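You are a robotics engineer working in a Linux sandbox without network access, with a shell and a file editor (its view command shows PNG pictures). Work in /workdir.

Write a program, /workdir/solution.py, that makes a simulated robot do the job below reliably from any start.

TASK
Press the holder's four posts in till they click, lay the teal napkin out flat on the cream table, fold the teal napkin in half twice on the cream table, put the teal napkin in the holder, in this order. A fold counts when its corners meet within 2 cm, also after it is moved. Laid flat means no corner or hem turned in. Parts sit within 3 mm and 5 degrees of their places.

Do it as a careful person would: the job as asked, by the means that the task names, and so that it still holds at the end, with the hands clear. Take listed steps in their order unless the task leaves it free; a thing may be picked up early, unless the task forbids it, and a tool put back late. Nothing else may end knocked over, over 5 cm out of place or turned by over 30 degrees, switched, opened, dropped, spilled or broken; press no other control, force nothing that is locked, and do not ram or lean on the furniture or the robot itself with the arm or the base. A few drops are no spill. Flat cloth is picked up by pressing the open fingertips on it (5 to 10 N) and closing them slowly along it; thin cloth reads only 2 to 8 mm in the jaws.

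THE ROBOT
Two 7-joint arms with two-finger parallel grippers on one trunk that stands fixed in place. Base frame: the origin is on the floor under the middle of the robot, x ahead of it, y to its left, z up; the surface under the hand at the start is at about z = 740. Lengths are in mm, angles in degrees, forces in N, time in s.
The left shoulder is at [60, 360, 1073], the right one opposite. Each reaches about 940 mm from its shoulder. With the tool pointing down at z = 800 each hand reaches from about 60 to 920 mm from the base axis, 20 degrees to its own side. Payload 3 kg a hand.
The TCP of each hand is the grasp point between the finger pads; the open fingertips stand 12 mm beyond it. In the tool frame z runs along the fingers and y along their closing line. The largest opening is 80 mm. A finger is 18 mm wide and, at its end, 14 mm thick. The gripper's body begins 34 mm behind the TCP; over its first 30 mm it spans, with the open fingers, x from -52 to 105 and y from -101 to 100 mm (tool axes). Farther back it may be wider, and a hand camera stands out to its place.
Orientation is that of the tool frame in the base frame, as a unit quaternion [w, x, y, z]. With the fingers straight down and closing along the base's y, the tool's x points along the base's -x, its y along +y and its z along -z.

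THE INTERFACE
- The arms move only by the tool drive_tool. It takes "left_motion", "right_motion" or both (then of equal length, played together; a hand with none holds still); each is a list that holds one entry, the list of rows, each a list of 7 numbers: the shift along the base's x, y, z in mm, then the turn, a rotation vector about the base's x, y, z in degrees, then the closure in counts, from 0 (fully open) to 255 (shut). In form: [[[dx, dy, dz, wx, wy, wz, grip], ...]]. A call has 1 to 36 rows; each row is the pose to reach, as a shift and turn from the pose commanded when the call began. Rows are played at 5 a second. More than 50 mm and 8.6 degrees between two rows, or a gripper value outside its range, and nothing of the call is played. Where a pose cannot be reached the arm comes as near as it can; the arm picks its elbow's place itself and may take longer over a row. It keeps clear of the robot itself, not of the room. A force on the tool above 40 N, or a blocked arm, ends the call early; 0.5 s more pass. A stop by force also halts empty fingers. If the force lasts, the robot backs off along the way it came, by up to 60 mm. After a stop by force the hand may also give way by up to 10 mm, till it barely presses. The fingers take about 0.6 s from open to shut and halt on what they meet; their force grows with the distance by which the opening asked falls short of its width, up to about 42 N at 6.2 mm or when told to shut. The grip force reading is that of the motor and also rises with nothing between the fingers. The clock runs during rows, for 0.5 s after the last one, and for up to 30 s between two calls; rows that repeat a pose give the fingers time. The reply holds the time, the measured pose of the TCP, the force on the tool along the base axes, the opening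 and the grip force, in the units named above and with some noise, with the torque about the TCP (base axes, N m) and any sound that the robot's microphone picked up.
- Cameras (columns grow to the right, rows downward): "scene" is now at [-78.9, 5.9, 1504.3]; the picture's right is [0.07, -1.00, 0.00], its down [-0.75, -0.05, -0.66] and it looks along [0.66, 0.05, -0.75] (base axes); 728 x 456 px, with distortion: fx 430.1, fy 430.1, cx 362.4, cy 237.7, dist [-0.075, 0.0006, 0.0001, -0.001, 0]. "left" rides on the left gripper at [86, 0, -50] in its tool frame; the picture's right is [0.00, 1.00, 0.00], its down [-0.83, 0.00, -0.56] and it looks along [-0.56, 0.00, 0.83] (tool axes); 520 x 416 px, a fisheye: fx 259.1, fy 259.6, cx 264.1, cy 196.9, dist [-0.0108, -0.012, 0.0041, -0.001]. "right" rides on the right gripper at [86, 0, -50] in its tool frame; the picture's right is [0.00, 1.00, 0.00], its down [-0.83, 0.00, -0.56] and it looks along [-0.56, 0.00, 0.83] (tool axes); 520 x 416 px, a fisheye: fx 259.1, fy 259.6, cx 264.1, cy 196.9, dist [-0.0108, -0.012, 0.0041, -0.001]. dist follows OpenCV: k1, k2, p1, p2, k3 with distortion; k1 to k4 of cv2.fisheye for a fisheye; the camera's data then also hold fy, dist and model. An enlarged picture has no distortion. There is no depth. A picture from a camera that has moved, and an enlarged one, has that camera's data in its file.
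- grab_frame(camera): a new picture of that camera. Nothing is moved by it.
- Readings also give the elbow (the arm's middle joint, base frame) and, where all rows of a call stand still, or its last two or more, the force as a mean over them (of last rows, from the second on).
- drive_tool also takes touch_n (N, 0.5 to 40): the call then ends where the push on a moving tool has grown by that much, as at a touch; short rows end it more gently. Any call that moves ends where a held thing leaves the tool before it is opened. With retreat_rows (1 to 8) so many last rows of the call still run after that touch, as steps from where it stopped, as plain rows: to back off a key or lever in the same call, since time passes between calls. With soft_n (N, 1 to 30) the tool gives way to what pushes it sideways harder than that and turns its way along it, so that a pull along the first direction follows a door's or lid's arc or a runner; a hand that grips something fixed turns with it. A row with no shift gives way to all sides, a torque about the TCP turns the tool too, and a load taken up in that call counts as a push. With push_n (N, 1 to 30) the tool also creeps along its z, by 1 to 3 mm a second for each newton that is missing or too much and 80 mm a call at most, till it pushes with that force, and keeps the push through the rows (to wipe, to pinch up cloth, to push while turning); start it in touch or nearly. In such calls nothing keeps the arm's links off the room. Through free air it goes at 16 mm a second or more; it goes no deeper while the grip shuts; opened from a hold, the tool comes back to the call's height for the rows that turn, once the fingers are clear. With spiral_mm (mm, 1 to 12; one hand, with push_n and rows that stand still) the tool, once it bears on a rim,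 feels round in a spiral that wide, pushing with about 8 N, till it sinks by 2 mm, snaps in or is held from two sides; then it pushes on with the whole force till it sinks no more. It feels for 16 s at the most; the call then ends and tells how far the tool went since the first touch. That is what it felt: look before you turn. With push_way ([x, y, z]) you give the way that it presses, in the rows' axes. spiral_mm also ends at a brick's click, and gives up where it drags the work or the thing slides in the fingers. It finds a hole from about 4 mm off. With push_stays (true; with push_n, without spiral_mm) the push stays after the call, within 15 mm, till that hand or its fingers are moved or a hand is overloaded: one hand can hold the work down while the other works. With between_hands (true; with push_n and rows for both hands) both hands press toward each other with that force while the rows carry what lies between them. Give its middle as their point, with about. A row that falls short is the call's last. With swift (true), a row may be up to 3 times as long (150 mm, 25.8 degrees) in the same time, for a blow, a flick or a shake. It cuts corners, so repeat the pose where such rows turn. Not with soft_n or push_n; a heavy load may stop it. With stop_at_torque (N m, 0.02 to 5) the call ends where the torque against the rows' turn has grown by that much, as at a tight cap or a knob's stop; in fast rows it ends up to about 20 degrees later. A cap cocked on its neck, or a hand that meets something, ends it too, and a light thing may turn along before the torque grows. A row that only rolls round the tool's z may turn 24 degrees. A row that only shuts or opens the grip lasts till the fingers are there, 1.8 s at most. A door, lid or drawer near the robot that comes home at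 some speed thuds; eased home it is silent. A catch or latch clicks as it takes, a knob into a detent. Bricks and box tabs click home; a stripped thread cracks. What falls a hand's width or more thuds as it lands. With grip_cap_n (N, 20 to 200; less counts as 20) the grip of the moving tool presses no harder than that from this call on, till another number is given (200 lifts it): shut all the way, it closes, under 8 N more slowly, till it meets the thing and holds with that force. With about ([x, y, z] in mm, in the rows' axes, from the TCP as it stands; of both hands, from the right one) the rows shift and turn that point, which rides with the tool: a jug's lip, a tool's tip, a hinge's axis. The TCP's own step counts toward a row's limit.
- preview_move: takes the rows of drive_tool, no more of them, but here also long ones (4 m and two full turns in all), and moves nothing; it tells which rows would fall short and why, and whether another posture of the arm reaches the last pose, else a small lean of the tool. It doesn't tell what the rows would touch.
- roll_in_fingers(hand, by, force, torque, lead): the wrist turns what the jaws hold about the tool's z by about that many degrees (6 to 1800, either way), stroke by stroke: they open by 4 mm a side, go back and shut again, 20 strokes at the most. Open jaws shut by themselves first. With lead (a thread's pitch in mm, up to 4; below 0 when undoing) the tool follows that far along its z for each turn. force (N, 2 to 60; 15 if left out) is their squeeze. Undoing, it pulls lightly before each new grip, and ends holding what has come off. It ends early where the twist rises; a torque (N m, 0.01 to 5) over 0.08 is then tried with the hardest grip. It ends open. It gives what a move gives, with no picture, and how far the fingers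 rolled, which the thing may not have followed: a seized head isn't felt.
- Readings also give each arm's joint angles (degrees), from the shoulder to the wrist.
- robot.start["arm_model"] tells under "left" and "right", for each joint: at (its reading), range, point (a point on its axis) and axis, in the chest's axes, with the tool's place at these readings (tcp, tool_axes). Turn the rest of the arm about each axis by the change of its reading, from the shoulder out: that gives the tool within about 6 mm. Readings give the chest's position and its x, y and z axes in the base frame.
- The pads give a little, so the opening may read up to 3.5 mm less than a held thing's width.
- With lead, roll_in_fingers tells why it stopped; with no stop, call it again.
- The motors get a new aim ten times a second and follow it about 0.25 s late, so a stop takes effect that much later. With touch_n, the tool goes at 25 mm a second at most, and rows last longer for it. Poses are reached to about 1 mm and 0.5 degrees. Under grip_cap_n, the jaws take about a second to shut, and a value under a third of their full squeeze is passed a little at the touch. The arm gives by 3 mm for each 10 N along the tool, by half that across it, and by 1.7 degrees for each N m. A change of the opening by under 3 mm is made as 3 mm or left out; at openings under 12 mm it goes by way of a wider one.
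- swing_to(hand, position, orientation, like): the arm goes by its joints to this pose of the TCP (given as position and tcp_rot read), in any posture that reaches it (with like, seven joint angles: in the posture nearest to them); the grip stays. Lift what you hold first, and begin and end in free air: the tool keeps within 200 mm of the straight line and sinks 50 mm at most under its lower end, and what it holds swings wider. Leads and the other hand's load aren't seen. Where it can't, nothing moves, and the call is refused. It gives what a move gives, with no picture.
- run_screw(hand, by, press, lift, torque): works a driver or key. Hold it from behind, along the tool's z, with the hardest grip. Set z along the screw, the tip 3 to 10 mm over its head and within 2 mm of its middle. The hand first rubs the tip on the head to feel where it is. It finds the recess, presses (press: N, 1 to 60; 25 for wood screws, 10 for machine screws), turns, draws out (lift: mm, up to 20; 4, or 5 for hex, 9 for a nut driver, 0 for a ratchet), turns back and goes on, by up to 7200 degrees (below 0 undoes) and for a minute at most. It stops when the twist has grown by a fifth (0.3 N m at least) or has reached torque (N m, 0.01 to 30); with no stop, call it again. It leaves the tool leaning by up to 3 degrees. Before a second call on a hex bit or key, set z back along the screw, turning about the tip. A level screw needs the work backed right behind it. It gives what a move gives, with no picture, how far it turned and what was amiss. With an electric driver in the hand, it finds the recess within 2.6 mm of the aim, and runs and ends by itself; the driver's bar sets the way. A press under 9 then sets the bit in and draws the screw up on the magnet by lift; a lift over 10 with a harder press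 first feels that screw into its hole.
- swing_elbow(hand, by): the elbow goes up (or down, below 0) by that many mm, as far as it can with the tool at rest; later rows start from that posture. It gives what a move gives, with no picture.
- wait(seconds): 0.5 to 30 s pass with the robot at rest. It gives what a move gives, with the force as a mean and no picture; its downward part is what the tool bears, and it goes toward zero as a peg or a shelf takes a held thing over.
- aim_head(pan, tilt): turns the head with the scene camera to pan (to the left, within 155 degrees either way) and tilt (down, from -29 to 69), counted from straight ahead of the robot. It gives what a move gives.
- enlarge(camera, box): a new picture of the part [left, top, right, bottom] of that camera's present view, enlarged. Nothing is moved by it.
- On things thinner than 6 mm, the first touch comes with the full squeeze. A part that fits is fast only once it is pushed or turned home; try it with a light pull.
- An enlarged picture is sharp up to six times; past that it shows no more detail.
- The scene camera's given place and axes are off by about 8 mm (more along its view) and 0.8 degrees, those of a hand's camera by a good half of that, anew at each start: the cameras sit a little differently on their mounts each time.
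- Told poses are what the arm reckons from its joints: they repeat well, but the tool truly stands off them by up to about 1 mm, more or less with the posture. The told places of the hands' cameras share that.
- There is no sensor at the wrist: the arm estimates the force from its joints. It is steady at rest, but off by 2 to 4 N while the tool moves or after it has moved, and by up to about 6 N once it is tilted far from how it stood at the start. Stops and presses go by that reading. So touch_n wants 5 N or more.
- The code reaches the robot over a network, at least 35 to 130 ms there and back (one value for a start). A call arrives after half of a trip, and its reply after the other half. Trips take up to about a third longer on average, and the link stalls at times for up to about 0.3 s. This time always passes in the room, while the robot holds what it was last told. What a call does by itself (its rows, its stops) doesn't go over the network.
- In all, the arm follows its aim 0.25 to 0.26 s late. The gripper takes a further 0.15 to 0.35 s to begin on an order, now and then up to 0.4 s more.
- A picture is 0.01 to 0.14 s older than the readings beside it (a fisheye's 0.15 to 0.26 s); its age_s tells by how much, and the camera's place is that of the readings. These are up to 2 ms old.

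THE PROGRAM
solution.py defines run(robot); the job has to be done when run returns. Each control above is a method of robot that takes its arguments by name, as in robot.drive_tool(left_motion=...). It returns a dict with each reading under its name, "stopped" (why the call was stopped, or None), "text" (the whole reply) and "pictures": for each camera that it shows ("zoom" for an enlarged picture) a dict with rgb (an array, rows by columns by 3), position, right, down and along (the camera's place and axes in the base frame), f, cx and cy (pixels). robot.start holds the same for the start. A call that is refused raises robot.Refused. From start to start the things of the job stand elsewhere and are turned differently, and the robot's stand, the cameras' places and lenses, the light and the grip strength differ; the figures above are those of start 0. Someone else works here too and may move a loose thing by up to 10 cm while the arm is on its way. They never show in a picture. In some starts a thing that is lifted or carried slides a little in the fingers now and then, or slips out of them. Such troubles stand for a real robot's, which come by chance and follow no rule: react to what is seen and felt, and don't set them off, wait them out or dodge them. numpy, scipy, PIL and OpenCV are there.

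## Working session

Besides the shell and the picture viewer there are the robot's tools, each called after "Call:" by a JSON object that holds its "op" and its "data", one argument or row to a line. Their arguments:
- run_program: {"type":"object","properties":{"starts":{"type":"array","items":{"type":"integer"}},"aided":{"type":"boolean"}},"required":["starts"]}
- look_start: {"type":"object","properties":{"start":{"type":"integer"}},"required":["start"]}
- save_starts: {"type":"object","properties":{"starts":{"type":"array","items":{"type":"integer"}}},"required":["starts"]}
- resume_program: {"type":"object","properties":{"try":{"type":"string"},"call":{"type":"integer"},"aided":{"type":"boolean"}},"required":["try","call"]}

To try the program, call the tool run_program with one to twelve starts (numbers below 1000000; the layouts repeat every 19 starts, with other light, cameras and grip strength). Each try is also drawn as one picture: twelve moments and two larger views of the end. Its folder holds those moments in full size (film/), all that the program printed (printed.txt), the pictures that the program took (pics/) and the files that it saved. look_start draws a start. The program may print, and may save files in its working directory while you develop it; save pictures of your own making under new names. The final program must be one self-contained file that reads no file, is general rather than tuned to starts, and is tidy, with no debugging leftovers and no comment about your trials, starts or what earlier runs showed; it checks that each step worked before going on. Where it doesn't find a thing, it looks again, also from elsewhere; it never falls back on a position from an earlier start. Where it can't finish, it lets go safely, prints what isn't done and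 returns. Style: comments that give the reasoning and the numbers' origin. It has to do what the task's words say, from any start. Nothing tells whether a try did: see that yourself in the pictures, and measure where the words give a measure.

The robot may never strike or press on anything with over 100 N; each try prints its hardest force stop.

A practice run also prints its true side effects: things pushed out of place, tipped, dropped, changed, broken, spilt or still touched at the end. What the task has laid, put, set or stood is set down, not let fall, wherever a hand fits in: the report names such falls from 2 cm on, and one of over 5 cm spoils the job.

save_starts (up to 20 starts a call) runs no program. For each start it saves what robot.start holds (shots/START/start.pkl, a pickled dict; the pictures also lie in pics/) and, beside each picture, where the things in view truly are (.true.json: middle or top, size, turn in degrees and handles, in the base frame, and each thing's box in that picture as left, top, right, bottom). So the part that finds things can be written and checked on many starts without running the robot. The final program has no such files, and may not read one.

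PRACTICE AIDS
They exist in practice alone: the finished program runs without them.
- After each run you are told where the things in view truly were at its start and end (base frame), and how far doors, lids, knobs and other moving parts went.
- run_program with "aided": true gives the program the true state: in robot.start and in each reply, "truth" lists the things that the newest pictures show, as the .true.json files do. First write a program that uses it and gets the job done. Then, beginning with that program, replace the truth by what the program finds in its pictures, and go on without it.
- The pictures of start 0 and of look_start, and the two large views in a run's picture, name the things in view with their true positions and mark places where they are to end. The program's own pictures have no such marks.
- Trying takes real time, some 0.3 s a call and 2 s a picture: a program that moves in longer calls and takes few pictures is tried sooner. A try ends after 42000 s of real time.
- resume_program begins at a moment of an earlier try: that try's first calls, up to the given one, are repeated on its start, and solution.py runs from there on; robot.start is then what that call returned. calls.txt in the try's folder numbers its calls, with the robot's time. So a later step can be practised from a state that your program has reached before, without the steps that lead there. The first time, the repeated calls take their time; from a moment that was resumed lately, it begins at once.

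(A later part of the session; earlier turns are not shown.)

```bash
cd /workdir; ls runs | tail -1; R=runs/$(ls runs | tail -1); src/lg.sh $R 1,90 190; cat $R/printed.txt | tail -20
```

```text
042_start9
 slide: holder [ 621.4 -334.1 -2.8] goal [ 621.4 -335. 0. ] [([621, -335, 749], 0, -3)] t 329.2
lane 87 near 327 between -193 337
SEE s0 [598. 139. -77.] 232 137 fill 0.735 area 23 C 0 | open 0.17 top 800 hems 146 191 75 127 diag 64 246 z [741 742 769 741] t 329
 move tips 1 {'left': ([543, 218]), 'right': ([657, 60])}
 shift left [-6. -6.] 0.82
 shift right [-13.5 0. ] 0.73
 pinch <[537.5 212.2 752. ] yaw -28> <[643.5 60.3 752. ] yaw -9> off [ 1. -0.6 2.8] [0.7 0.2 3.7] F [6.3 6.4] w [1.5, 2.9] t 350.2
 taut 185 256 [-5.6 4.8] [-3.8 2.1]
 hang 256 [1.5, 2.8] | open 0.13 top 1161 hems 146 165 162 285 diag 259 258 z [ 854 990 1093 1012]
SEE s0 [724. 63. 51.] 338 262 fill 0.655 area 58 C 1 | open 0.44 top 773 hems 170 137 126 291 diag 229 256 z [742 741 741 742] t 384
 move tips 1 {'left': ([790, 188]), 'right': ([547, 15])}
 shift left [-4.5 4.5] 0.83
 shift right [-1.5 1.5] 0.97
 pinch <[786.2 192.9 752. ] yaw 12> <[545.5 17.4 752. ] yaw 2> off [ 1.2 -0.4 2.7] [ 0.7 -0.2 1.9] F [7.8 7.3] w [2, 2] t 404.3
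 hang 339 [2, 2] | open 0.15 top 1145 hems 344 358 140 362 diag 480 266 z [1140 829 999 1001]
SEE s0 [721. 120. 66.] 361 325 fill 0.728 area 85 C 1 | open 0.64 top 764 hems 289 373 131 346 diag 468 254 z [752 741 741 745] t 428
 move tips 1 {'left': ([533, 31]), 'right': ([789, -76])}
 shift left [-1.5 1.5] 0.96
 shift right [-6. 4.5] 0.87
 pinch <[531.5 32.7 752. ] yaw 24> <[784. -72.1 753.6] yaw 84 lean [ 1.3 11.9]> off [0.6 0.1 1.8] [ 0.3 -0.6 2.1] F [6.4 6.9] w [0, 2.7] t 441.4
 pinch <[547.6 40.9 752. ] yaw 24> off [ 1.1 -0.2 1.8] F [6.1] w [2.2] t 455
 taut 260 258 [-6.1 5.4] [-1.9 0.8]
 hang 258 [2.2, 2.7] | open 0.14 top 1165 hems 275 248 310 305 diag 427 370 z [1158 1100 855 859]
SEE s0 [678. 96. 90.] 325 300 fill 0.748 area 73 C 2 | open 0.54 top 773 hems 267 167 341 133 diag 350 324 z [759 746 741 742] t 490
 move tips 1 {'left': ([762, 209]), 'right': ([609, -35])}
 shift left [-3. 1.5] 0.81
 shift right [-6. 9.] 0.82
 pinch <[759.5 211.3 752. ] yaw -37> <[604. -27. 752.] yaw 85> off [ 0.8 -0.4 2.8] [0.3 0.3 2. ] F [5.6 5.5] w [1.8, 1.7] t 508.1
 hang 340 [1.5, 1.7] | open 0.2 top 1141 hems 340 341 296 309 diag 89 366 z [ 851 1141 868 1096]
SEE s0 [740. 96. 50.] 338 324 fill 0.515 area 56 C 1 | open 0.41 top 781 hems 297 332 330 337 diag 40 387 z [741 767 741 747] t 537
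 move tips 1 {'left': ([538, 76]), 'right': ([764, -85])}
 shift left [-1.5 1.5] 0.96
 shift right [-18. 10.5] 0.88
 pinch <[537.4 78.1 752. ] yaw 6> <[746.8 -75.4 752. ] yaw 99> off [ 0.4 -1.1 2.2] [0.5 0.3 2.5] F [6.7 6. ] w [2, 2.1] t 553.4
 taut 259 258 [-5.5 2. ] [-1.4 -2. ]
 hang 258 [2, 2.1] | open 0.13 top 1154 hems 253 315 310 313 diag 398 433 z [ 826 831 1133 1134]
SEE s0 [667. 63. -87.] 332 316 fill 0.804 area 84 C 1 | open 0.62 top 778 hems 250 229 336 264 diag 370 390 z [752 741 746 755] t 578
 move tips 1 {'left': ([545, 194]), 'right': ([562, -30])}
 shift left [-3. 3.] 0.9
 shift right [-4.5 4.5] 0.86
 pinch <[542.6 197.3 752. ] yaw -37> <[558. -26. 752.] yaw 58> off [ 0.3 -0.5 1.8] [0. 0. 2.5] F [9.9 7.6] w [0, 1.7] t 592
 pinch <[555.8 185.1 752. ] yaw -37> off [0.8 0.2 1.9] F [8.9] w [2.1] t 600.5
 taut 211 226 [-1.8 -1.2] [ 0.3 -1.1]
 hang 226 [2.1, 1.7] | open 0.16 top 1164 hems 251 255 216 285 diag 318 378 z [1137 1123 879 858]
SEE s0 [670. 105. -6.] 293 273 fill 0.821 area 66 C 0 | open 0.49 top 772 hems 240 206 211 196 diag 255 343 z [751 741 744 745] t 628
 move tips 1 {'left': ([578, 224]), 'right': ([766, -8])}
 shift left [-3. 0.] 0.88
 shift right [-4.5 3. ] 0.79
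 pinch <[575. 224.3 752. ] yaw -62> <[762. -5.5 753.6] yaw 1 lean [12. 0.2]> off [ 0.8 -0.7 2.4] [0.6 0.3 2.8] F [5.4 8. ] w [2, 2] t 641.9
 stop: row 19 (left hand): the arm was blocked (forearm on something outside) {'left': <[ 333. 234.9 1137.2] yaw -100>, 'right': <[ 339.1 -59.6 1138.1] yaw -37>}
 short {'left': <[ 333. 234.9 1137.2] yaw -100>, 'right': <[ 339.1 -59.6 1138.1] yaw -37>} []
 stop: row 2 (left hand): the arm was blocked (forearm on something outside) {'left': <[ 329.1 235.8 1141.5] yaw -101>, 'right': <[ 328.9 -61.2 1141.4] yaw -38>}
 hang 339 [2, 2] | open 0.16 top 1161 hems 262 275 264 308 diag 324 97 z [1161 956 1129 910]
SEE s0 [777. 92. -49.] 307 284 fill 0.558 area 49 C 1 | open 0.36 top 775 hems 115 183 228 222 diag 291 157 z [775 741 755 757] t 669
 move tips 1 {'left': ([625, 99]), 'right': ([770, -70])}
 shift left [-3. 3.] 0.91
 shift right [-16.5 15. ] 0.79
 pinch <[622.8 102.3 752. ] yaw 6> <[753.7 -55.9 752. ] yaw 118> off [ 0.7 -0.4 1.9] [0.2 0.3 3.6] F [7.3 5.1] w [0, 2.2] t 682.8
 pinch <[640.8 102. 752. ] yaw 6> off [ 0.6 -0.6 2.1] F [7.4] w [2] t 693
 taut 195 234 [-2.7 2. ] [-0.7 -0.9]
 hang 234 [2, 2.2] | open 0.12 top 1156 hems 285 283 265 253 diag 393 373 z [1156 874 876 1133]
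SEE s0 [692. 101. 88.] 336 278 fill 0.833 area 78 C 1 | open 0.56 top 776 hems 160 328 179 271 diag 391 287 z [774 742 741 757] t 728
 move tips 1 {'left': ([587, 251]), 'right': ([616, -33])}
 shift left [-3. 3.] 0.93
 shift right [-1.5 3. ] 0.83
 pinch <[584.4 254.3 752. ] yaw -45> <[614.6 -31. 752. ] yaw 85> off [ 0.5 -0.4 1.8] [ 0.2 -0.3 2.8] F [10.9 6.1] w [2.1, 1.7] t 741.8
 taut 289 302 [-4.5 2.3] [-1.5 0. ]
 hang 302 [2.1, 1.7] | open 0.12 top 1151 hems 229 343 342 317 diag 473 387 z [ 857 1083 1151 816]
SEE s0 [673. 53. -83.] 363 313 fill 0.856 area 97 C 2 | open 0.73 top 764 hems 205 315 259 368 diag 451 364 z [745 743 763 749] t 766
 move hem -1 {'left': ([513, 187]), 'right': ([ 546, -114])}
 shift left [-3. 1.5] 0.97
 shift right [-1.5 1.5] 0.96
 pinch <[510.8 188.6 752. ] yaw 6> <[ 545.3 -113.3 752. ] yaw 6> off [ 1.4 -0.5 1.8] [-0.2 -0.3 2.1] F [7. 6.7] w [2, 2] t 779.2
 taut 260 282 [-4.5 0.5] [-0.9 0. ]
 hang 282 [2, 2] | open 0.11 top 1157 hems 280 341 285 307 diag 448 409 z [1124 847 832 1114]
SEE s0 [577. 94. 1.] 366 362 fill 0.956 area 127 C 4 | open 0.96 top 755 hems 358 354 366 364 diag 520 500 z [741 753 741 743] t 802
 shift left [-3. 3.] 0.94
 shift right [-3. 1.5] 0.96
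 border -0.09 -0.3
 line -1.26 -0.08 -4.5 5.5
 line -1.18 -0.08 -6 4
 centring ([(-0.6), (0.6)], 'border ok')
 pinch <[567.5 260. 752. ] yaw -89> <[570.9 -67.8 752. ] yaw 91> off [ 0.7 -0.7 2. ] [ 0.8 -0.3 1.6] F [11. 7.1] w [2, 2] t 816.7
 hang [2, 2] | open 0.1 top 960 hems 36 356 26 369 diag 386 340 z [778 786 791 777]
SEE s1 [577. 69. 40.] 379 187 fill 0.917 area 65 C 4 | open 0.5 top 761 hems 40 354 21 373 diag 388 340 z [741 741 747 749] t 838
 shift left [-3. 0.] 0.93
 shift right [-13.5 12. ] 0.85
 border -0.08 -0.25
 line -1.27 -0.08 -10 0
 line -0.94 -0.07 -8 1
trouble the napkin is not folded and in the holder
```

```bash
cd /workdir; R=runs/042_start9; src/lg.sh $R 88,400 170 "shift \| pinch \| line " | cut -c1-165; grep -c ELBOW $R/log.txt
```

```text
 taut 249 261 [-3.6 1.8] [-2.3 -0.5]
 hang 261 [2.7, 2] | open 0.13 top 1148 hems 316 283 314 268 diag 440 380 z [1137 1117 834 895]
SEE s0 [668. 88. 84.] 330 309 fill 0.73 area 74 C 1 | open 0.55 top 771 hems 333 260 234 168 diag 396 267 z [746 757 746 741] t 1134
 move tips 1 {'left': ([776, 222]), 'right': ([526, -36])}
 hang 348 [2.7, 2.1] | open 0.17 top 1156 hems 306 276 350 272 diag 388 92 z [1133 948 1152 913]
SEE s0 [716. 90. 82.] 397 229 fill 0.486 area 44 C 0 | open 0.34 top 779 hems 260 234 319 208 diag 414 89 z [747 743 758 741] t 1170
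 move tips 1 {'left': ([638, 139]), 'right': ([790, -93])}
 taut 253 258 [-4.6 2.8] [-1.8 -1.2]
 hang 258 [7.7, 2.2] | open 0.12 top 1163 hems 258 339 312 261 diag 446 374 z [ 837 827 1163 1096]
SEE s0 [677. 95. 84.] 318 312 fill 0.877 area 87 C 1 | open 0.63 top 769 hems 277 257 317 205 diag 398 351 z [746 756 756 741] t 1228
 move tips 1 {'left': ([571, 234]), 'right': ([539, -23])}
 taut 252 248 [-6.5 5.5] [-3.2 1.6]
 hang 248 [2.2, 1.7] | open 0.11 top 1176 hems 277 282 308 342 diag 457 391 z [1176 1111 833 847]
SEE s0 [659. 93. 89.] 343 316 fill 0.851 area 92 C 1 | open 0.67 top 794 hems 254 254 316 200 diag 382 337 z [794 756 747 741] t 1272
 move tips 1 {'left': ([580, 235]), 'right': ([525, -54])}
 taut 289 302 [-4.6 4.7] [-2.5 1.5]
 hang 302 [1.7, 2.1] | open 0.13 top 1151 hems 290 339 352 238 diag 463 391 z [ 844 817 1151 1082]
SEE s0 [668. 116. 83.] 361 314 fill 0.896 area 102 C 2 | open 0.76 top 761 hems 364 256 345 206 diag 458 382 z [751 755 753 743] t 1314
 move hem -1 {'left': ([543, 285]), 'right': ([516, -20])}
 taut 263 269 [-6.4 -0.2] [-2.7 -1.1]
 hang 269 [2, 2] | open 0.11 top 1162 hems 295 268 340 272 diag 434 394 z [1118 1113 849 851]
SEE s0 [567. 78. -0.] 360 357 fill 0.926 area 119 C 3 | open 0.91 top 756 hems 341 362 365 360 diag 516 494 z [747 750 741 753] t 1350
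 move hem 1 {'left': ([739, 227]), 'right': ([739, -71])}
 taut 257 283 [-6.6 2.8] [-0.3 -1.4]
 hang 283 [1.7, 2] | open 0.14 top 1145 hems 347 305 302 327 diag 453 451 z [ 795 817 1116 1117]
SEE s0 [613. 85. 0.] 373 355 fill 0.94 area 125 C 4 | open 0.95 top 754 hems 363 363 353 366 diag 519 503 z [747 751 741 741] t 1386
 move hem -1 {'left': ([434, 233]), 'right': ([439, -66])}
 taut 257 270 [-4.4 1.9] [-2.4 0. ]
 hang 270 [2.1, 2] | open 0.09 top 1158 hems 296 291 357 284 diag 433 433 z [1116 1119 829 836]
SEE s0 [569. 78. 88.] 358 352 fill 0.94 area 118 C 3 | open 0.9 top 766 hems 328 346 373 344 diag 490 493 z [741 745 741 742] t 1422
 move hem 1 {'left': ([739, 220]), 'right': ([725, -79])}
 taut 259 282 [-3.9 2.9] [ 0.9 -0.6]
 hang 282 [2, 2] | open 0.15 top 1144 hems 350 304 304 308 diag 450 444 z [ 810 817 1118 1117]
SEE s0 [616. 83. 0.] 372 352 fill 0.939 area 123 C 3 | open 0.94 top 760 hems 350 365 356 361 diag 506 507 z [741 748 741 741] t 1459
 move hem -1 {'left': ([440, 224]), 'right': ([441, -65])}
 taut 247 265 [-3.8 1.9] [-1.4 -1.4]
 hang 265 [2.4, 2] | open 0.11 top 1158 hems 286 290 363 282 diag 422 438 z [1116 1121 833 840]
SEE s0 [571. 87. 2.] 364 359 fill 0.931 area 122 C 3 | open 0.92 top 767 hems 311 361 372 352 diag 483 503 z [741 747 741 746] t 1494
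 move hem 1 {'left': ([738, 245]), 'right': ([745, -57])}
 taut 260 282 [-5. 3.] [-1.4 -0.9]
 hang 282 [1.8, 2] | open 0.14 top 1145 hems 343 303 296 319 diag 439 451 z [ 800 817 1115 1119]
SEE s0 [612. 83. 0.] 373 353 fill 0.944 area 124 C 3 | open 0.94 top 756 hems 356 362 354 356 diag 510 500 z [741 748 741 741] t 1531
 move hem -1 {'left': ([440, 232]), 'right': ([438, -63])}
 taut 253 269 [-4.2 0.9] [-1.2 0. ]
 hang 269 [10.1, 2] | open 0.1 top 1157 hems 287 290 351 285 diag 428 428 z [1113 1119 832 831]
SEE s0 [575. 81. -0.] 367 359 fill 0.947 area 125 C 4 | open 0.94 top 760 hems 342 365 371 362 diag 514 504 z [741 745 741 742] t 1567
 border -0.08 -0.28
 centring ([(-0.7), (-3.2)], 'border ok')
 hang [1.8, 1.7] | open 0.1 top 960 hems 357 11 361 21 diag 365 353 z [776 782 776 780]
SEE s1 [583. 72. 39.] 369 187 fill 0.917 area 63 C 4 | open 0.49 top 756 hems 364 13 376 9 diag 374 367 z [742 752 743 741] t 1605
 border -0.33 -0.07
 centring ([(4), (-0.3)], 'border ok')
 hang [2.7, 2.7] | open 0.07 top 975 hems 26 46 48 12 diag 60 19 z [794 797 768 789]
SEE s2 [584. 166. -0.] 214 177 fill 0.873 area 33 C 3 | open 0.26 top 767 hems 20 48 46 21 diag 67 7 z [741 748 745 741] t 1647
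 slide: holder [ 621.4 -334.2 -2.8] goal [ 621.5 -335. 0. ] [([621, -335, 749], 0, -3)] t 1646.9
lane 87 near 327 between -193 337
SEE redo [584. 166. -0.] 215 177 fill 0.874 area 33 C 3 | open 0.26 top 767 hems 20 48 46 21 diag 67 7 z [741 748 745 741] t 1647
 move tips 1 {'left': ([505, 206]), 'right': ([658, 103])}
 taut 168 184 [-4.6 2.8] [-2.8 0.8]
 hang 184 [1.7, 1.7] | open 0.15 top 1143 hems 240 238 63 59 diag 67 288 z [ 893 1089 915 865]
SEE s0 [712. 32. 25.] 319 172 fill 0.706 area 39 C 0 | open 0.3 top 776 hems 217 242 53 86 diag 46 295 z [741 741 742 746] t 1690
 move tips 1 {'left': ([811, 133]), 'right': ([631, -52])}
 taut 250 291 [-6.1 3.9] [-4.6 1.5]
 hang 291 [2.4, 2.7] | open 0.22 top 1151 hems 299 261 78 142 diag 187 304 z [ 910 1096 1086 1036]
SEE s0 [771. 78. 61.] 306 226 fill 0.722 area 50 C 1 | open 0.37 top 769 hems 268 254 41 138 diag 117 294 z [741 741 744 741] t 1738
 preview left hand would fall short: row 2, 3 (row 2: the arm would meet the other arm; short by 20 mm and 1 degrees; another posture of the arm reaches the last pos
 preview right hand would fall short: row 4, 5 (row 4: joint 1 at its end (1 is at the shoulder); short by 37 mm and 3 degrees; another posture of the arm reaches th
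 preview right hand would fall short: row 4, 5 (row 4: joint 1 at its end (1 is at the shoulder); short by 37 mm and 3 degrees; another posture of the arm reaches th
 move tips 1 {'left': ([806, 201]), 'right': ([632, 12])}
 stop: row 7 (left hand): the held thing left the tool {'left': <[794.7 206.1 755.6] yaw 31>, 'right': <[632.3 16.4 754.3] yaw 17>}
 stop: row 9 (right hand): the held thing left the tool {'left': <[ 673.8 212.9 1002.9] yaw 41>, 'right': <[ 549.6 -3.3 1002.6] yaw 27>}
 short {'left': <[ 673.8 212.9 1002.9] yaw 41>, 'right': <[ 549.6 -3.3 1002.6] yaw 27>} []
 hang 340 [2.9, 0] | open 0.11 top 1151 hems 230 222 189 157 diag 81 377 z [ 885 1114 900 741]
SEE s0 [645. 288. -65.] 311 296 fill 0.579 area 53 C 0 | open 0.4 top 773 hems 208 204 295 202 diag 93 311 z [749 743 750 756] t 1781
 move tips 1 {'left': ([480, 360]), 'right': ([599, 125])}
 taut 256 305 [-1.5 -0.3] [-1.1 -1.4]
 hang 305 [1.4, 1.5] | open 0.13 top 1156 hems 317 348 336 213 diag 124 366 z [1129 819 1156 1073]
SEE s0 [740. 32. 42.] 376 238 fill 0.53 area 47 C 0 | open 0.35 top 778 hems 280 226 296 185 diag 139 304 z [755 741 756 755] t 1827
 move tips 1 {'left': ([799, 199]), 'right': ([552, -1])}
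 hang 340 [2.1, 2.5] | open 0.19 top 1153 hems 320 216 269 214 diag 145 319 z [ 938 1121 974 1138]
SEE s0 [732. 85. 83.] 369 203 fill 0.603 area 45 C 1 | open 0.31 top 781 hems 324 200 200 135 diag 136 321 z [747 741 741 781] t 1878
 move tips 1 {'left': ([668, 172]), 'right': ([787, -78])}
 taut 261 272 [-2.7 3.5] [-2. -0.9]
 hang 272 [1.8, 2.1] | open 0.14 top 1150 hems 328 279 333 326 diag 470 423 z [1138 1127 852 816]
SEE s0 [674. 52. -83.] 360 317 fill 0.856 area 98 C 1 | open 0.71 top 767 hems 336 232 358 280 diag 462 395 z [759 741 748 742] t 1931
 move tips 1 {'left': ([534, 183]), 'right': ([ 579, -118])}
 taut 303 299 [-6.8 3. ] [-2.7 0.4]
 hang 299 [1.7, 1.8] | open 0.11 top 1143 hems 352 304 345 315 diag 471 461 z [ 804 830 1131 1119]
SEE s0 [647. 77. -85.] 360 332 fill 0.918 area 110 C 1 | open 0.83 top 767 hems 349 220 337 289 diag 439 412 z [750 741 767 752] t 1969
 move tips 1 {'left': ([493, 221]), 'right': ([553, -85])}
 taut 312 309 [-7.9 4.6] [-0.9 0.4]
 hang 309 [2, 1.7] | open 0.13 top 1145 hems 358 295 360 319 diag 485 456 z [1140 1112 817 824]
SEE s0 [643. 91. 86.] 361 328 fill 0.938 area 111 C 2 | open 0.82 top 760 hems 349 278 370 256 diag 453 441 z [759 747 747 741] t 2019
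 move hem -1 {'left': ([510, 254]), 'right': ([478, -50])}
 taut 264 281 [-4.6 0.7] [-1.1 -2.5]
 hang 281 [1.8, 2] | open 0.13 top 1161 hems 339 286 300 302 diag 448 418 z [ 826 839 1121 1125]
SEE s0 [572. 86. 1.] 362 362 fill 0.948 area 124 C 4 | open 0.94 top 758 hems 366 363 351 355 diag 520 494 z [741 750 744 741] t 2054
 move hem 1 {'left': ([742, 244]), 'right': ([750, -63])}
 taut 269 282 [-4.6 2.9] [-1.2 -1.7]
 hang 282 [2, 2] | open 0.16 top 1144 hems 285 310 358 300 diag 449 434 z [1113 1115 811 815]
35
```

View /workdir/runs/042_start9/film.png

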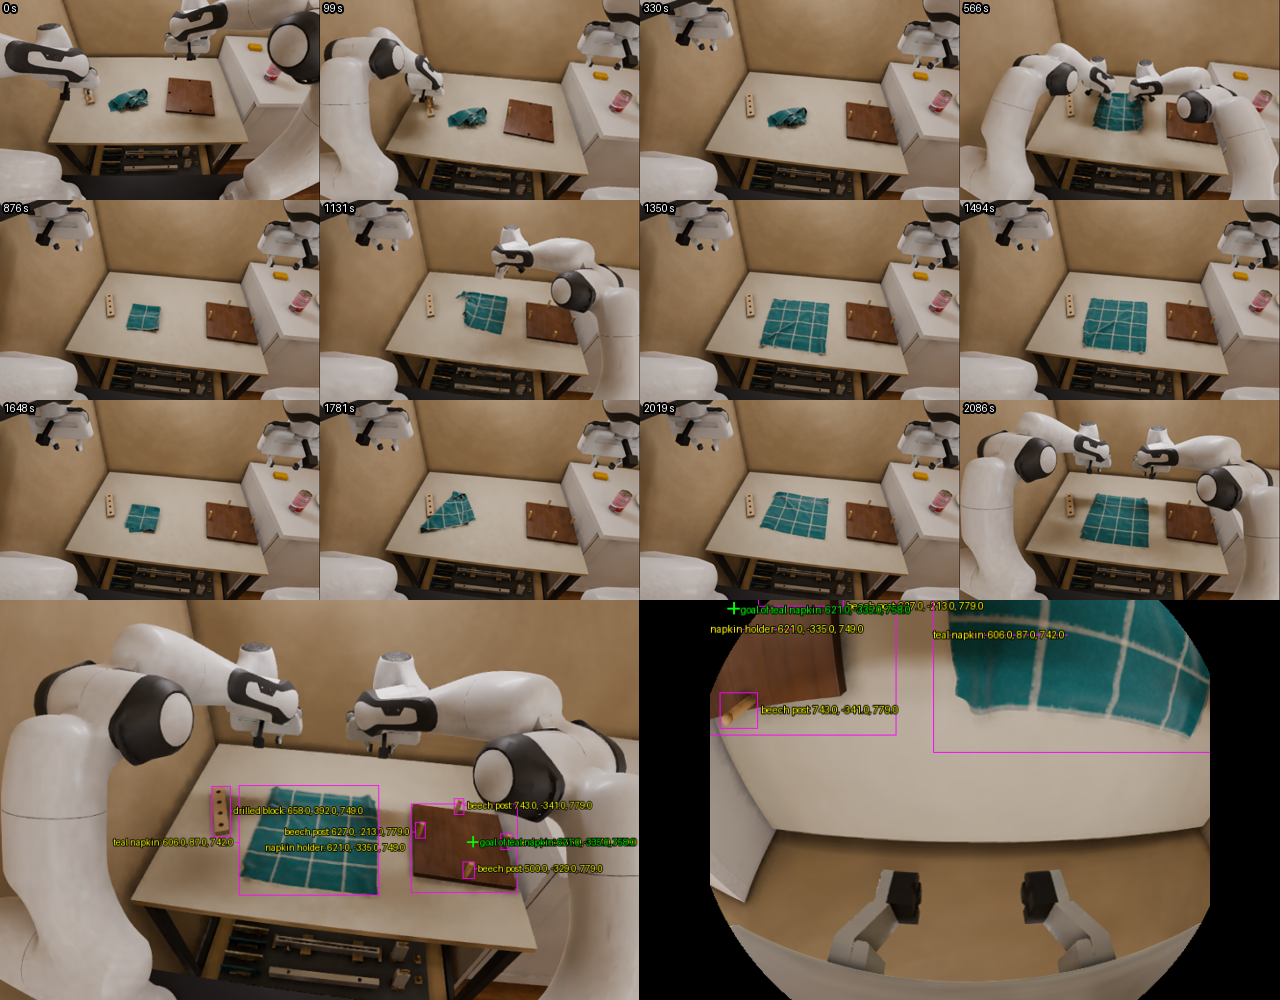

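```bash
cd /workdir && R=runs/042_start9; src/lg.sh $R 1,400 170 "shift \| pinch \| line " | awk '/t 838/{f=1} f{print} /t 1134/{exit}' | cut -c1-165; grep ELBOW $R/log.txt | cut -c1-170 | sed -n '1p;5p;10p;15p;20p;25p;30p'; cat src/dev.py; cat /tmp/vis.py
```

```text
SEE s1 [577. 69. 40.] 379 187 fill 0.917 area 65 C 4 | open 0.5 top 761 hems 40 354 21 373 diag 388 340 z [741 741 747 749] t 838
 border -0.08 -0.25
 centring ([(-12.1), (-11)], 'border ok')
 hang [2.8, 2.7] | open 0.08 top 976 hems 36 43 21 14 diag 21 42 z [792 806 773 790]
SEE s2 [598. 161. 2.] 206 176 fill 0.906 area 33 C 4 | open 0.26 top 769 hems 43 41 27 12 diag 17 39 z [742 743 741 741] t 876
 slide: holder [ 621.5 -334.2 -2.8] goal [ 621.4 -335. 0. ] [([621, -335, 749], 0, -3)] t 875.6
lane 87 near 327 between -193 337
SEE redo [598. 161. 3.] 206 176 fill 0.905 area 33 C 4 | open 0.26 top 769 hems 43 41 27 12 diag 17 39 z [742 743 741 741] t 876
 move tips 1 {'left': ([517, 217]), 'right': ([669, 100])}
 taut 174 203 [-4.4 2.3] [-3. 0.8]
 hang 203 [2, 2.1] | open 0.12 top 1148 hems 231 49 83 334 diag 265 105 z [1130 970 921 896]
SEE s0 [728. 24. 32.] 313 217 fill 0.585 area 40 C 0 | open 0.31 top 777 hems 210 54 92 320 diag 244 110 z [749 748 741 741] t 930
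 move tips 1 {'left': ([792, 169]), 'right': ([605, -33])}
 taut 273 292 [-4.8 2. ] [-3.5 -0.3]
 hang 292 [2.4, 1.7] | open 0.2 top 1156 hems 218 89 86 338 diag 306 139 z [1138 1087 1071 1143]
SEE s0 [781. 80. 79.] 343 127 fill 0.616 area 27 C 0 | open 0.19 top 800 hems 207 71 87 327 diag 273 134 z [742 786 772 770] t 978
 move tips 1 {'left': ([770, 111]), 'right': ([793, -42])}
 stop: row 12 (left hand): the arm was blocked {'left': <[ 605.6 112.7 1017.8] yaw -106>, 'right': <[ 627.9 -16. 1019. ] yaw 53>}
 short {'left': <[ 605.6 112.7 1017.8] yaw -106>, 'right': <[ 627.9 -16. 1019. ] yaw 53>} []
 stop: row 2 (left hand): the arm was blocked {'left': <[ 603.8 111.4 1017.7] yaw -106>, 'right': <[ 627. -17. 1017.7] yaw 53>}
 short {'left': <[ 603.8 111.4 1017.7] yaw -106>, 'right': <[ 627. -17. 1017.7] yaw 53>} []
 stop: row 2 (left hand): the arm was blocked {'left': <[ 600.3 110. 1019.2] yaw -107>, 'right': <[ 623.4 -17.5 1018.9] yaw 52>}
 short {'left': <[ 600.3 110. 1019.2] yaw -107>, 'right': <[ 623.4 -17.5 1018.9] yaw 52>} []
 stop: row 2 (left hand): the arm was blocked (forearm on something outside) {'left': <[ 599.5 109.7 1019.2] yaw -107>, 'right': <[ 623.1 -17. 1018.8] yaw 52>}
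 short {'left': <[ 599.5 109.7 1019.2] yaw -107>, 'right': <[ 623.1 -17. 1018.8] yaw 52>} []
 stop: row 3 (left hand): the arm was blocked (forearm on something outside) {'left': <[ 598.4 109.5 1019.5] yaw -107>, 'right': <[ 623.7 -18.9 1017.4] yaw 52>}
 taut 129 124 [-1.2 -1. ] [-0.5 0.1]
 hang 124 [2.7, 2] | open 0.11 top 1034 hems 204 114 57 274 diag 234 164 z [ 869 1034 973 953]
 stop: row 2 (left hand): the arm was blocked {'left': <[ 591.4 106.5 1022.6] yaw -107>, 'right': <[ 614.5 -13. 1021. ] yaw 52>}
 short {'left': <[ 591.4 106.5 1022.6] yaw -107>, 'right': <[ 614.5 -13. 1021. ] yaw 52>} []
 stop: row 2 (left hand): the arm was blocked {'left': <[ 589.6 105.9 1022.5] yaw -107>, 'right': <[ 613.5 -14.1 1020.7] yaw 52>}
 short {'left': <[ 589.6 105.9 1022.5] yaw -107>, 'right': <[ 613.5 -14.1 1020.7] yaw 52>} []
 stop: row 2 (left hand): the arm was blocked {'left': <[ 587.8 105.6 1022.8] yaw -107>, 'right': <[ 611.1 -13.4 1022. ] yaw 52>}
 short {'left': <[ 587.8 105.6 1022.8] yaw -107>, 'right': <[ 611.1 -13.4 1022. ] yaw 52>} []
 stop: row 2 (left hand): the arm was blocked {'left': <[ 586.4 105.5 1023.5] yaw -107>, 'right': <[ 609.9 -14. 1020.7] yaw 52>}
 short {'left': <[ 586.4 105.5 1023.5] yaw -107>, 'right': <[ 609.9 -14. 1020.7] yaw 52>} []
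SEE s0 [616. 61. 81.] 288 144 fill 0.634 area 26 C 0 | open 0.22 top 795 hems 145 163 105 306 diag 214 215 z [741 758 741 780] t 1025
 move tips 1 {'left': ([586, 190]), 'right': ([634, -59])}
 hang 340 [2.4, 2.2] | open 0.19 top 1154 hems 311 243 132 340 diag 243 185 z [1134 904 1145 1045]
SEE s0 [698. 82. -84.] 368 249 fill 0.535 area 49 C 0 | open 0.38 top 775 hems 335 195 112 347 diag 240 168 z [741 755 757 753] t 1075
 move tips 1 {'left': ([796, 239]), 'right': ([603, 58])}
 taut 249 261 [-3.6 1.8] [-2.3 -0.5]
 hang 261 [2.7, 2] | open 0.13 top 1148 hems 316 283 314 268 diag 440 380 z [1137 1117 834 895]
SEE s0 [668. 88. 84.] 330 309 fill 0.73 area 74 C 1 | open 0.55 top 771 hems 333 260 234 168 diag 396 267 z [746 757 746 741] t 1134
      ELBOW [-92.9, 411.0, 1356.9] <[ 328.1  180.1 1142.3] yaw -63 lean [-0.1  0.2]> [22.8, -43.9, 8.8, 146.8, 6.1, 77.0, -35.3]
      ELBOW [-108.1, 426.9, 1344.9] <[ 325.7  219.9 1141.7] yaw -41 lean [-0.2 -0.2]> [23.3, -48.3, 3.3, 149.8, 2.7, 78.5, -16.1]
      ELBOW [-104.0, 438.1, 1344.1] <[ 333.   234.9 1137.2] yaw -100 lean [ 0.3 -0.2]> [25.2, -48.4, -0.5, 150.7, -0.4, 77.4, -75.3]
      ELBOW [-92.0, 427.9, 1353.9] <[ 327.9  192.9 1142.9] yaw -90 lean [ 0.2 -0.2]> [26.3, -45.3, 4.4, 147.9, 3.3, 77.0, -61.6]
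      ELBOW [274.1, 453.0, 1301.8] <[ 599.5  109.7 1019.2] yaw -107 lean [0.3 0.1]> [-44.1, 41.5, 81.8, 109.8, -44.6, 69.8, -53.2]
      ELBOW [268.0, 453.0, 1306.8] <[ 587.8  105.6 1022.8] yaw -107 lean [0.4 0.3]> [-45.2, 40.5, 83.4, 111.5, -43.9, 69.6, -52.9]
      ELBOW [-81.9, 421.1, 1361.0] <[ 328.2  171.5 1143. ] yaw -76 lean [-0.3 -0.4]> [26.8, -42.8, 6.4, 146.3, 4.9, 76.4, -45.7]
import sys,glob,json,pickle,os
sys.path.insert(0,'/workdir/src')
import numpy as np, cv2
def load_mod():
    import types
    m=types.ModuleType('sol')
    src='\n'.join(open(p).read() for p in sorted(glob.glob('/workdir/src/[a-y]_*.py')))
    open('/tmp/sol_dev.py','w').write(src)
    exec(compile(src,'/tmp/sol_dev.py','exec'),m.__dict__); m.log=lambda *a: (print(*a) if os.environ.get('V') else None)
    return m
def pic(path):
    path=path[:-4] if path.endswith('.png') else path
    p=json.load(open(path+'.json'))
    for k in ('position','right','down','along','dist'):
        if k in p: p[k]=np.array(p[k],float)
    p['rgb']=cv2.imread(path+'.png')[...,::-1].copy(); return p
def sheet(ims,cols,W=None,name='a'):
    out=[]
    for im in ims:
        im=np.asarray(im)
        if im.dtype==bool: im=im.astype(np.uint8)*255
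        if im.ndim==2: im=np.dstack([im]*3)
        im=np.clip(im,0,255).astype(np.uint8)
        if W: im=cv2.resize(im,None,fx=W/im.shape[1],fy=W/im.shape[1],interpolation=cv2.INTER_AREA)
        out.append(im)
    H=max(i.shape[0] for i in out); Wd=max(i.shape[1] for i in out)
    o=np.zeros((H*((len(out)+cols-1)//cols),Wd*cols,3),np.uint8)
    for k,im in enumerate(out): o[k//cols*H:k//cols*H+im.shape[0],k%cols*Wd:k%cols*Wd+im.shape[1]]=im
    cv2.imwrite(f'/workdir/v/{name}.png',o[...,::-1])
from layouts import layout, rect
import re
def mounts(d):
    l=[x for x in open(d+'/log.txt') if 'mounts' in x][0]
    return {c:np.array([float(v) for v in re.findall(r'-?[\d.]+',s)]) for c,s in re.findall(r"'(\w+)': array\(\[([^\]]*)\]",l)}
import sys; sys.path.insert(0,'/workdir/src')
from dev import *
m=load_mod()
ims=[];W=int(sys.argv[1]); cols=int(sys.argv[2])
for d in sys.argv[3:]:
  d,_,sel=d.partition(':')
  for dd in sorted(glob.glob(f'/workdir/runs/{d}*' if '_start' not in d else f'/workdir/runs/{d}')):
    if not os.path.exists(dd+'/seen.pkl'): continue
    S=[s for s in pickle.load(open(dd+'/seen.pkl','rb')) if s.get('camera','scene')=='scene']
    for i in ([k for k in eval(sel) if -len(S)<=k<len(S)] if sel else range(len(S))):
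        s=S[i]; v=m.View(s['picture'],s['mount'])
        o=m.Outline(v,s['cream'],s['table'])
        ch=m.Chart(o.middle if o.found else (600,70),np.array([250.,270.]),1.5)
        im=np.clip(255*(v.sample(ch.grid(742))/255.)**.7,0,255).astype(np.uint8).copy()
        P=lambda p: tuple(map(int,ch.cells(p)))
        if s['truth']:
            for k,c in enumerate(np.array(s['truth']['own_corners'])):
                cv2.putText(im,str(k),tuple(np.array(P(v.on_level(v.project(c),742)[0]))+(-5,6)),0,.6,(255,0,0),2)
        if o.found:
            for t in o.tips: cv2.circle(im,P(t.place),14 if t.true else 4,(255,255,0) if t.true else (0,0,255),2)
        for p in s.get('marks',[]): cv2.drawMarker(im,P(p),(255,0,255),1,16,2)
        cv2.putText(im,dd.split('start')[1]+':'+s['tag']+(' %.2f'%s['truth']['lies_open'] if s['truth'] else ''),(3,20),0,.75,(255,255,255),2)
        ims.append(im)
sheet(ims,cols,W)
```

```bash
cd /workdir && cat > /tmp/top.py <<'E'
import sys,pickle,cv2,numpy as np
sys.path.insert(0,'/workdir/src')
from dev import load_mod
m=load_mod()
# usage: top.py cols size run:t1,t2.. ; top-down views of the head's looks
cols,S=int(sys.argv[1]),int(sys.argv[2]); out=[]
for a in sys.argv[3:]:
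    run,_,sel=a.partition(':')
    D=[d for d in pickle.load(open(f'/workdir/runs/{run}/seen.pkl','rb')) if d['camera']=='scene']
    idx=range(len(D)) if not sel else [i for s in sel.split(',') for i in (range(int(s.split('..')[0]),min(len(D),int(s.split('..')[1])+1)) if '..' in s else [int(s)])]
    for i in idx:
        d=D[i]; v=m.View(d['picture'],d['mount']); o=m.Outline(v,d['cream'],d['table'])
        half=max(130.,min(250.,o.length/2+45))
        ch=m.Chart(o.box[:2],half,2*half/(S-1))
        im=v.sample(ch.grid(742))[...,::-1].copy(); im=np.clip(255*(im/255.)**.7,0,255).astype(np.uint8)
        if d['truth']:
            for k,c in enumerate(d['truth']['own_corners']):
                cv2.circle(im,tuple(int(x) for x in ch.cells(v.on_level(v.project(np.array([c],float)),742)[0])),4,(0,0,255),1)
        for t in o.tips: cv2.circle(im,tuple(int(x) for x in ch.cells(t.place)),2,(0,255,255) if t.true else (255,0,255),-1)
        cv2.putText(im,f"{run.split('start')[1]}:{i} {d['tag']}",(3,13),0,.45,(0,0,0),1); out.append(im[:S,:S])
while len(out)%cols: out.append(out[0]*0)
cv2.imwrite('/workdir/v/a.png',np.vstack([np.hstack(out[k:k+cols]) for k in range(0,len(out),cols)]))
E
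grep -n "^SEE" runs/042_start9/log.txt | awk '{print NR-1, $2, $NF}' | tr '\n' ';'; python /tmp/top.py 4 360 042_start9:9..12,24..30,32
```

```text
0 s0 329;1 s0 384;2 s0 428;3 s0 490;4 s0 537;5 s0 578;6 s0 628;7 s0 669;8 s0 728;9 s0 766;10 s0 802;11 s1 838;12 s2 876;13 redo 876;14 s0 930;15 s0 978;16 s0 1025;17 s0 1075;18 s0 1134;19 s0 1170;20 s0 1228;21 s0 1272;22 s0 1314;23 s0 1350;24 s0 1386;25 s0 1422;26 s0 1459;27 s0 1494;28 s0 1531;29 s0 1567;30 s1 1605;31 s2 1647;32 redo 1647;33 s0 1690;34 s0 1738;35 s0 1781;36 s0 1827;37 s0 1878;38 s0 1931;39 s0 1969;40 s0 2019;41 s0 2054;
```

View /workdir/v/a.png

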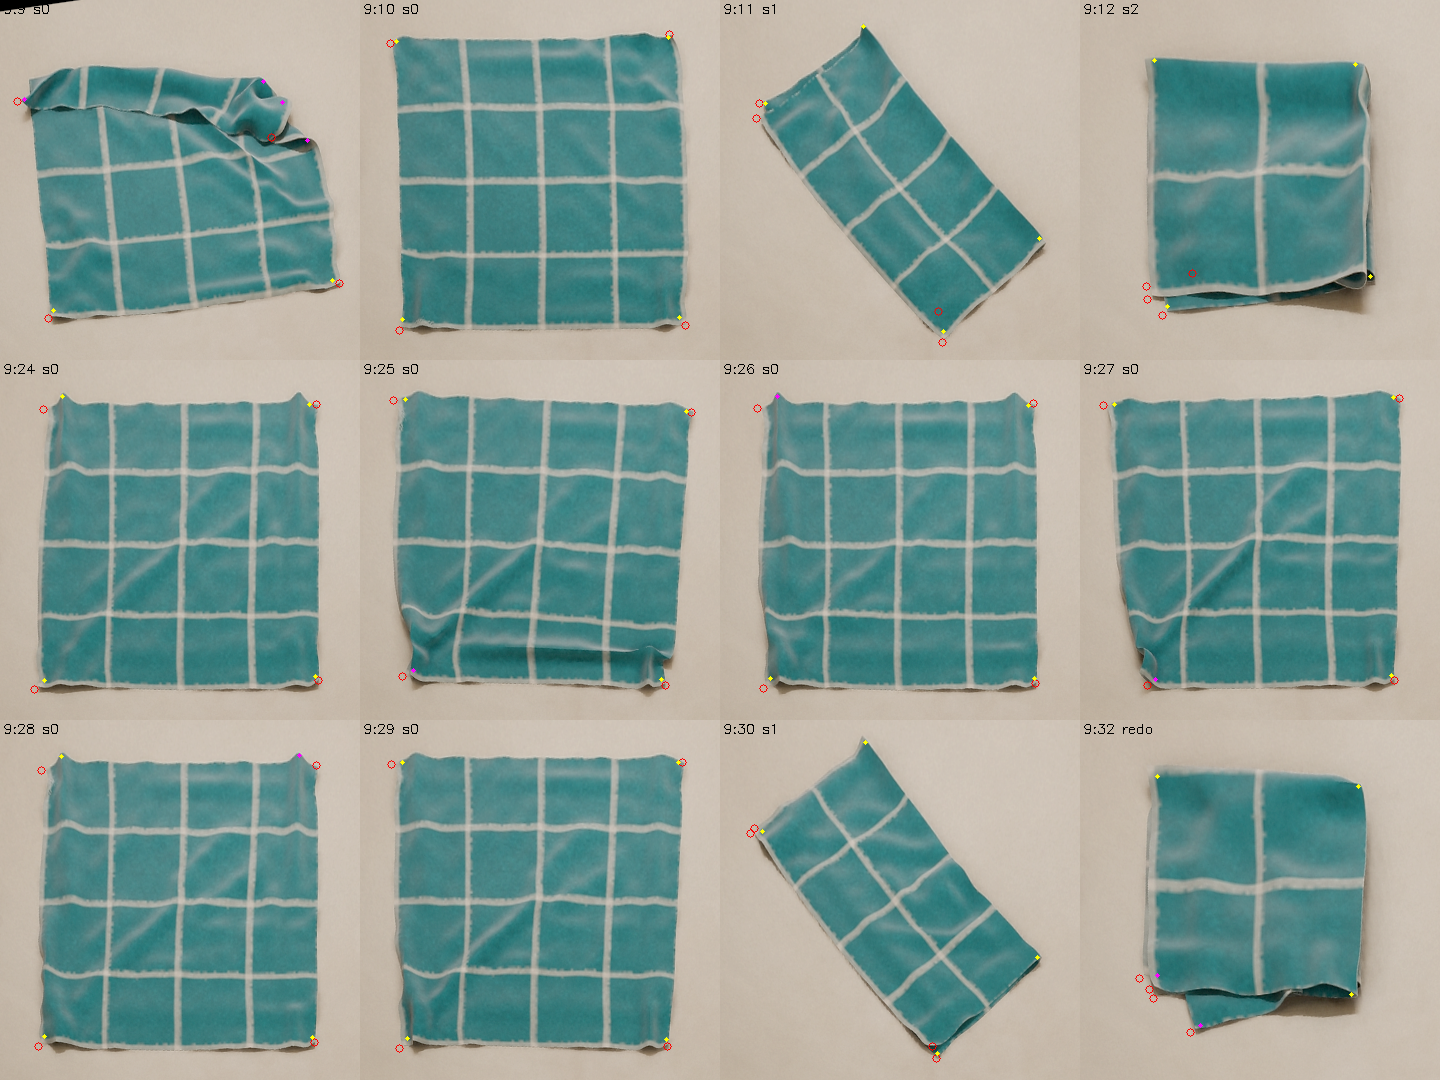

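```bash
cd /workdir && for r in 019 020 021 022 023 024 025 026 027 028 029 030 031 032 033; do echo "== $r $(grep -c . runs/${r}_start9/calls.txt)"; grep "^SEE\|^ *fold\|^try\|^==" runs/${r}_start9/log.txt | sed 's/.*| open/open/' | tail -4 | cut -c1-110; done; sed -n 1,60p src/z7.py
```

```text
== 019 403
SEE round1 area 128.2 [([[456, 284, 743], [457, -87, 751], [791, -83, 771], [826, 263, 746]], 0.94, 771.0)] t 
SEE round2 area 120.6 [([[762, 241, 742], [787, -86, 770], [479, -131, 741], [465, 241, 743]], 0.87, 770.0)] t
SEE round3 area 118.8 [([[762, 242, 742], [778, -88, 770], [475, -119, 741], [466, 237, 744]], 0.86, 770.0)] t
SEE last area 113.4 [([[480, 289, 743], [470, -84, 741], [778, -86, 741], [760, 228, 747]], 0.84, 771.0)] t 68
== 020 465
SEE round1 area 117.0 [([[748, 245, 742], [743, -81, 741], [466, -125, 742], [455, 241, 749]], 0.85, 762.0)] t
SEE round2 area 117.2 [([[470, 279, 742], [461, -90, 741], [756, -92, 746], [740, 248, 744]], 0.86, 765.0)] t 
SEE flat area 130.4 [([[397, 253, 743], [396, -95, 741], [761, -115, 741], [765, 258, 741]], 0.97, 754.0)] t 7
SEE last area 56.4 [([[397, 265, 742], [397, -106, 741], [419, -86, 750], [441, 209, 742]], 0.43, 780.0)] t 81
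== 021 487
SEE fold1 area 66.8 [([[388, 155, 741], [643, -109, 743], [650, -107, 742], [439, 165, 741]], 0.51, 756.0)] t 
SEE fold2 area 42.0 [([[483, -37, 742], [512, -40, 741], [538, 124, 742], [473, 152, 741]], 0.32, 796.0)] t 86
== 022 543
SEE end area 57.8 [([[405, 145, 749], [613, -92, 752], [618, -94, 744], [458, 160, 741]], 0.45, 761.0)] t 997.
== 023 470
SEE flat (array([586.7,  68.7,  -0.9]), 376, 372, np.float64(0.961), [C[761 242], C[410 240], C[405 -92], C[ 7
SEE fold1 (array([578. ,  98.8,  43.6]), 382, 211, np.float64(0.941), [C[646 287], t[386  46], t[515 -95], t[5
== 024 473
SEE flat (array([586.7,  68.7,  -0.9]), 376, 372, np.float64(0.961), [C[761 242], C[410 240], C[405 -92], C[ 7
SEE fold1 (array([488.4,  69.7,  89.4]), 376, 195, np.float64(0.918), [C[575 249], C[409 248], C[ 400 -104], C
== 025 493
SEE fold2 (array([488. , -18.9,  -2.2]), 205, 192, np.float64(0.904), [t[583 -22], C[582  64], C[398  66], t[ 
== 026 498
SEE fold2 (array([489.8,   0.2,  88.3]), 228, 205, np.float64(0.787), [t[587  62], t[520 108], t[395  68], C[ 
== 027 487
== 028 497
== 029 498
== 030 487
SEE flat (array([586.7,  68.7,  -0.9]), 376, 372, np.float64(0.961), [C[761 242], C[410 240], C[405 -92], C[ 7
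SEE fold1 (array([498.8,  72. ,  90. ]), 382, 206, np.float64(0.947), [C[594 257], t[406 245], t[402 -98], C[ 
SEE fold2 (array([502.6, 192. ,   3.4]), 201, 186, np.float64(0.888), [t[592 265], t[433 275], t[405 243], C[4
== 031 489
SEE fold1 (array([588.4,  80.1,  42.9]), 383, 200, np.float64(0.923), [C[781 136], C[671 261], t[402  28], t[ 
SEE fold2 (array([619.3, 152.5,   1.2]), 214, 199, np.float64(0.911), [C[711 247], t[545 242], t[516 200], t[5
== 032 608
SEE flat (array([586.7,  68.7,  -0.9]), 376, 372, np.float64(0.961), [C[761 242], C[410 240], C[405 -92], C[ 7
SEE end (array([569.8,  68.4,  81.7]), 373, 331, np.float64(0.875), [C[711 227], t[609 241], t[550 250], C[470
== 033 488
SEE fold1 (array([573.7,  72.8,  44. ]), 376, 196, np.float64(0.938), [C[643 254], C[383  10], C[ 512 -113], C
SEE fold2 (array([600.9, 122.8, -85.3]), 223, 221, np.float64(0.802), [C[693 236], t[512 217], t[495 121], t[5
def see(room,tag):
    room.park()
    v=room.look_closely(placed(rectangle(620,640),(room.x0,room.y0,0)))
    chart=Chart(room.table,np.array([345.,495.]),1.5)
    o=Outline(v,room.cream['scene'],chart,np.ones(chart.shape,bool))
    keep(room,tag,v)
    log('SEE',tag,'area',round(o.area/1000,1),devtruth(room.rig,'teal napkin'),'t',room.rig.now['time_s'])
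    return o,nap(room.rig)
def zone(room):
    low=placed(rectangle(270,270),room.holder)[:,1].max(); high=placed(rectangle(*BLOCK_SIZE),room.block)[:,1].min()
    room.y0=min(low+270,max((low+high)/2,high-225)); room.near=room.table[0]-345
    room.far=min(60+math.sqrt(765**2-(room.y0-160+360)**2),780); room.x0=room.far-150

def tip_drop(t): t=math.radians(abs(t)); return TIP*math.cos(t)+9*math.sin(t)

def crease_pinch(room,hands,a,b,jaws=44,push=7):
    rig=room.rig; u=unit(a-b); poses={}
    for h,p in zip(HANDS,(a,b)):
        yaw=angle_of(-SIDE[h]*u); mid=bearing(h,p)+np.mean(ROLL_RANGE[h]); yaw=mid+wrap(yaw-mid)
        poses[h]=next(q for q in (tilted(at(p,TABLE_Z+tip_drop(t)),yaw,t) for t in (0,-15,-28,12)) if hands.clear(h,q))
    r=rig.follow({h:[p.at_height(950),p.moved(25*UP)] for h,p in poses.items()},opening=jaws,rest=1)
    rig.go({h:p.moved(9*UP) for h,p in poses.items()},speed=40)
    for _ in range(4):
        rig.set_jaws(HANDS,jaws,rest=4,push_n=push,push_way=STRAIGHT_DOWN)
        if min(rig.force(h)[2] for h in HANDS)>0.75*push: break
    f=[rig.force(h)[2] for h in HANDS]; now={h:rig.pose(h) for h in HANDS}
    rig.set_jaws(HANDS,0,rows=8,push_n=push,push_way=STRAIGHT_DOWN)
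    rig.go({h:rig.pose(h).moved(15*UP) for h in HANDS},speed=60)
    log(' pinch',push,jaws,[now[h].p[2] for h in HANDS],f,'w',[rig.width(h) for h in HANDS])
    return all(rig.width(h)>0.9 for h in HANDS)
def lay_fold(room,centre,ang,L=187):
    """ang: direction of travel"""
    rig=room.rig; d=heading(ang); P={h:rig.pose(h) for h in HANDS}; v=P['left'].p[:2]-P['right'].p[:2]; gap=np.linalg.norm(v)
    u=left_of(d); u=u if u@v>0 else -u; turn=wrap(angle_of(u)-angle_of(v))
    def both(s,z,f=1):
        c=centre+s*d; uu=heading(angle_of(v)+f*turn)
        return {h:Pose(at(c+SIDE[h]*uu*gap/2,z),P[h].yaw+f*turn) for h in HANDS}
    def via(way,**k): rig.follow({h:[w[h] for w in way] for h in HANDS},**k)
    top=TOUCH_Z+L+20
    via([{h:p.at_height(top) for h,p in P.items()}],speed=120,rest=1)
    via([both(-80,top,.33),both(-140,top,.67),both(-170,top)],speed=120,rest=4); log(' hang',[rig.pose(h) for h in HANDS],devtruth(rig,'teal napkin')); rig.look('left'); rig.look('scene')
    via([both(-150,top-35),both(30,TOUCH_Z+35),both(L/2-20,TOUCH_Z+8)],speed=110,rest=1); rig.look('left')
    now={h:rig.pose(h) for h in HANDS}; ts=list(np.linspace(0,1,6)[1:])+[1]
    rig.play({h:[(now[h].moved(at(d*22*t,0)),44*t) for t in ts] for h in HANDS})
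    rig.go({h:rig.pose(h).moved(at(d*10,60)) for h in HANDS},speed=80)

def run(robot):
    room=Room(robot); hands=Hands(room); rig=room.rig; restore(room); zone(room)
    c=np.array([587.9,84.3]); u=heading(44.6); w=190
    for s,push,jaws,inset in [(-130,7,44,10),(120,10,44,10),(-65,15,44,10),(60,10,60,10),(0,10,44,22),(-130,22,44,12),(120,7,70,15)]:
        m=c+s*left_of(u)
        crease_pinch(room,hands,m+u*(w/2-inset),m-u*(w/2-inset),jaws,push); rig.look('right')
        rig.go({h:rig.pose(h).at_height(755) for h in HANDS},speed=60)
        rig.set_jaws(HANDS,jaws,rows=5); rig.go({h:rig.pose(h).at_height(800) for h in HANDS})
    see(room,'end')
```

```bash
cd /workdir && python /tmp/top.py 5 290 042_start9:0..8,17..22,36..40
```

```text
(no output)
```

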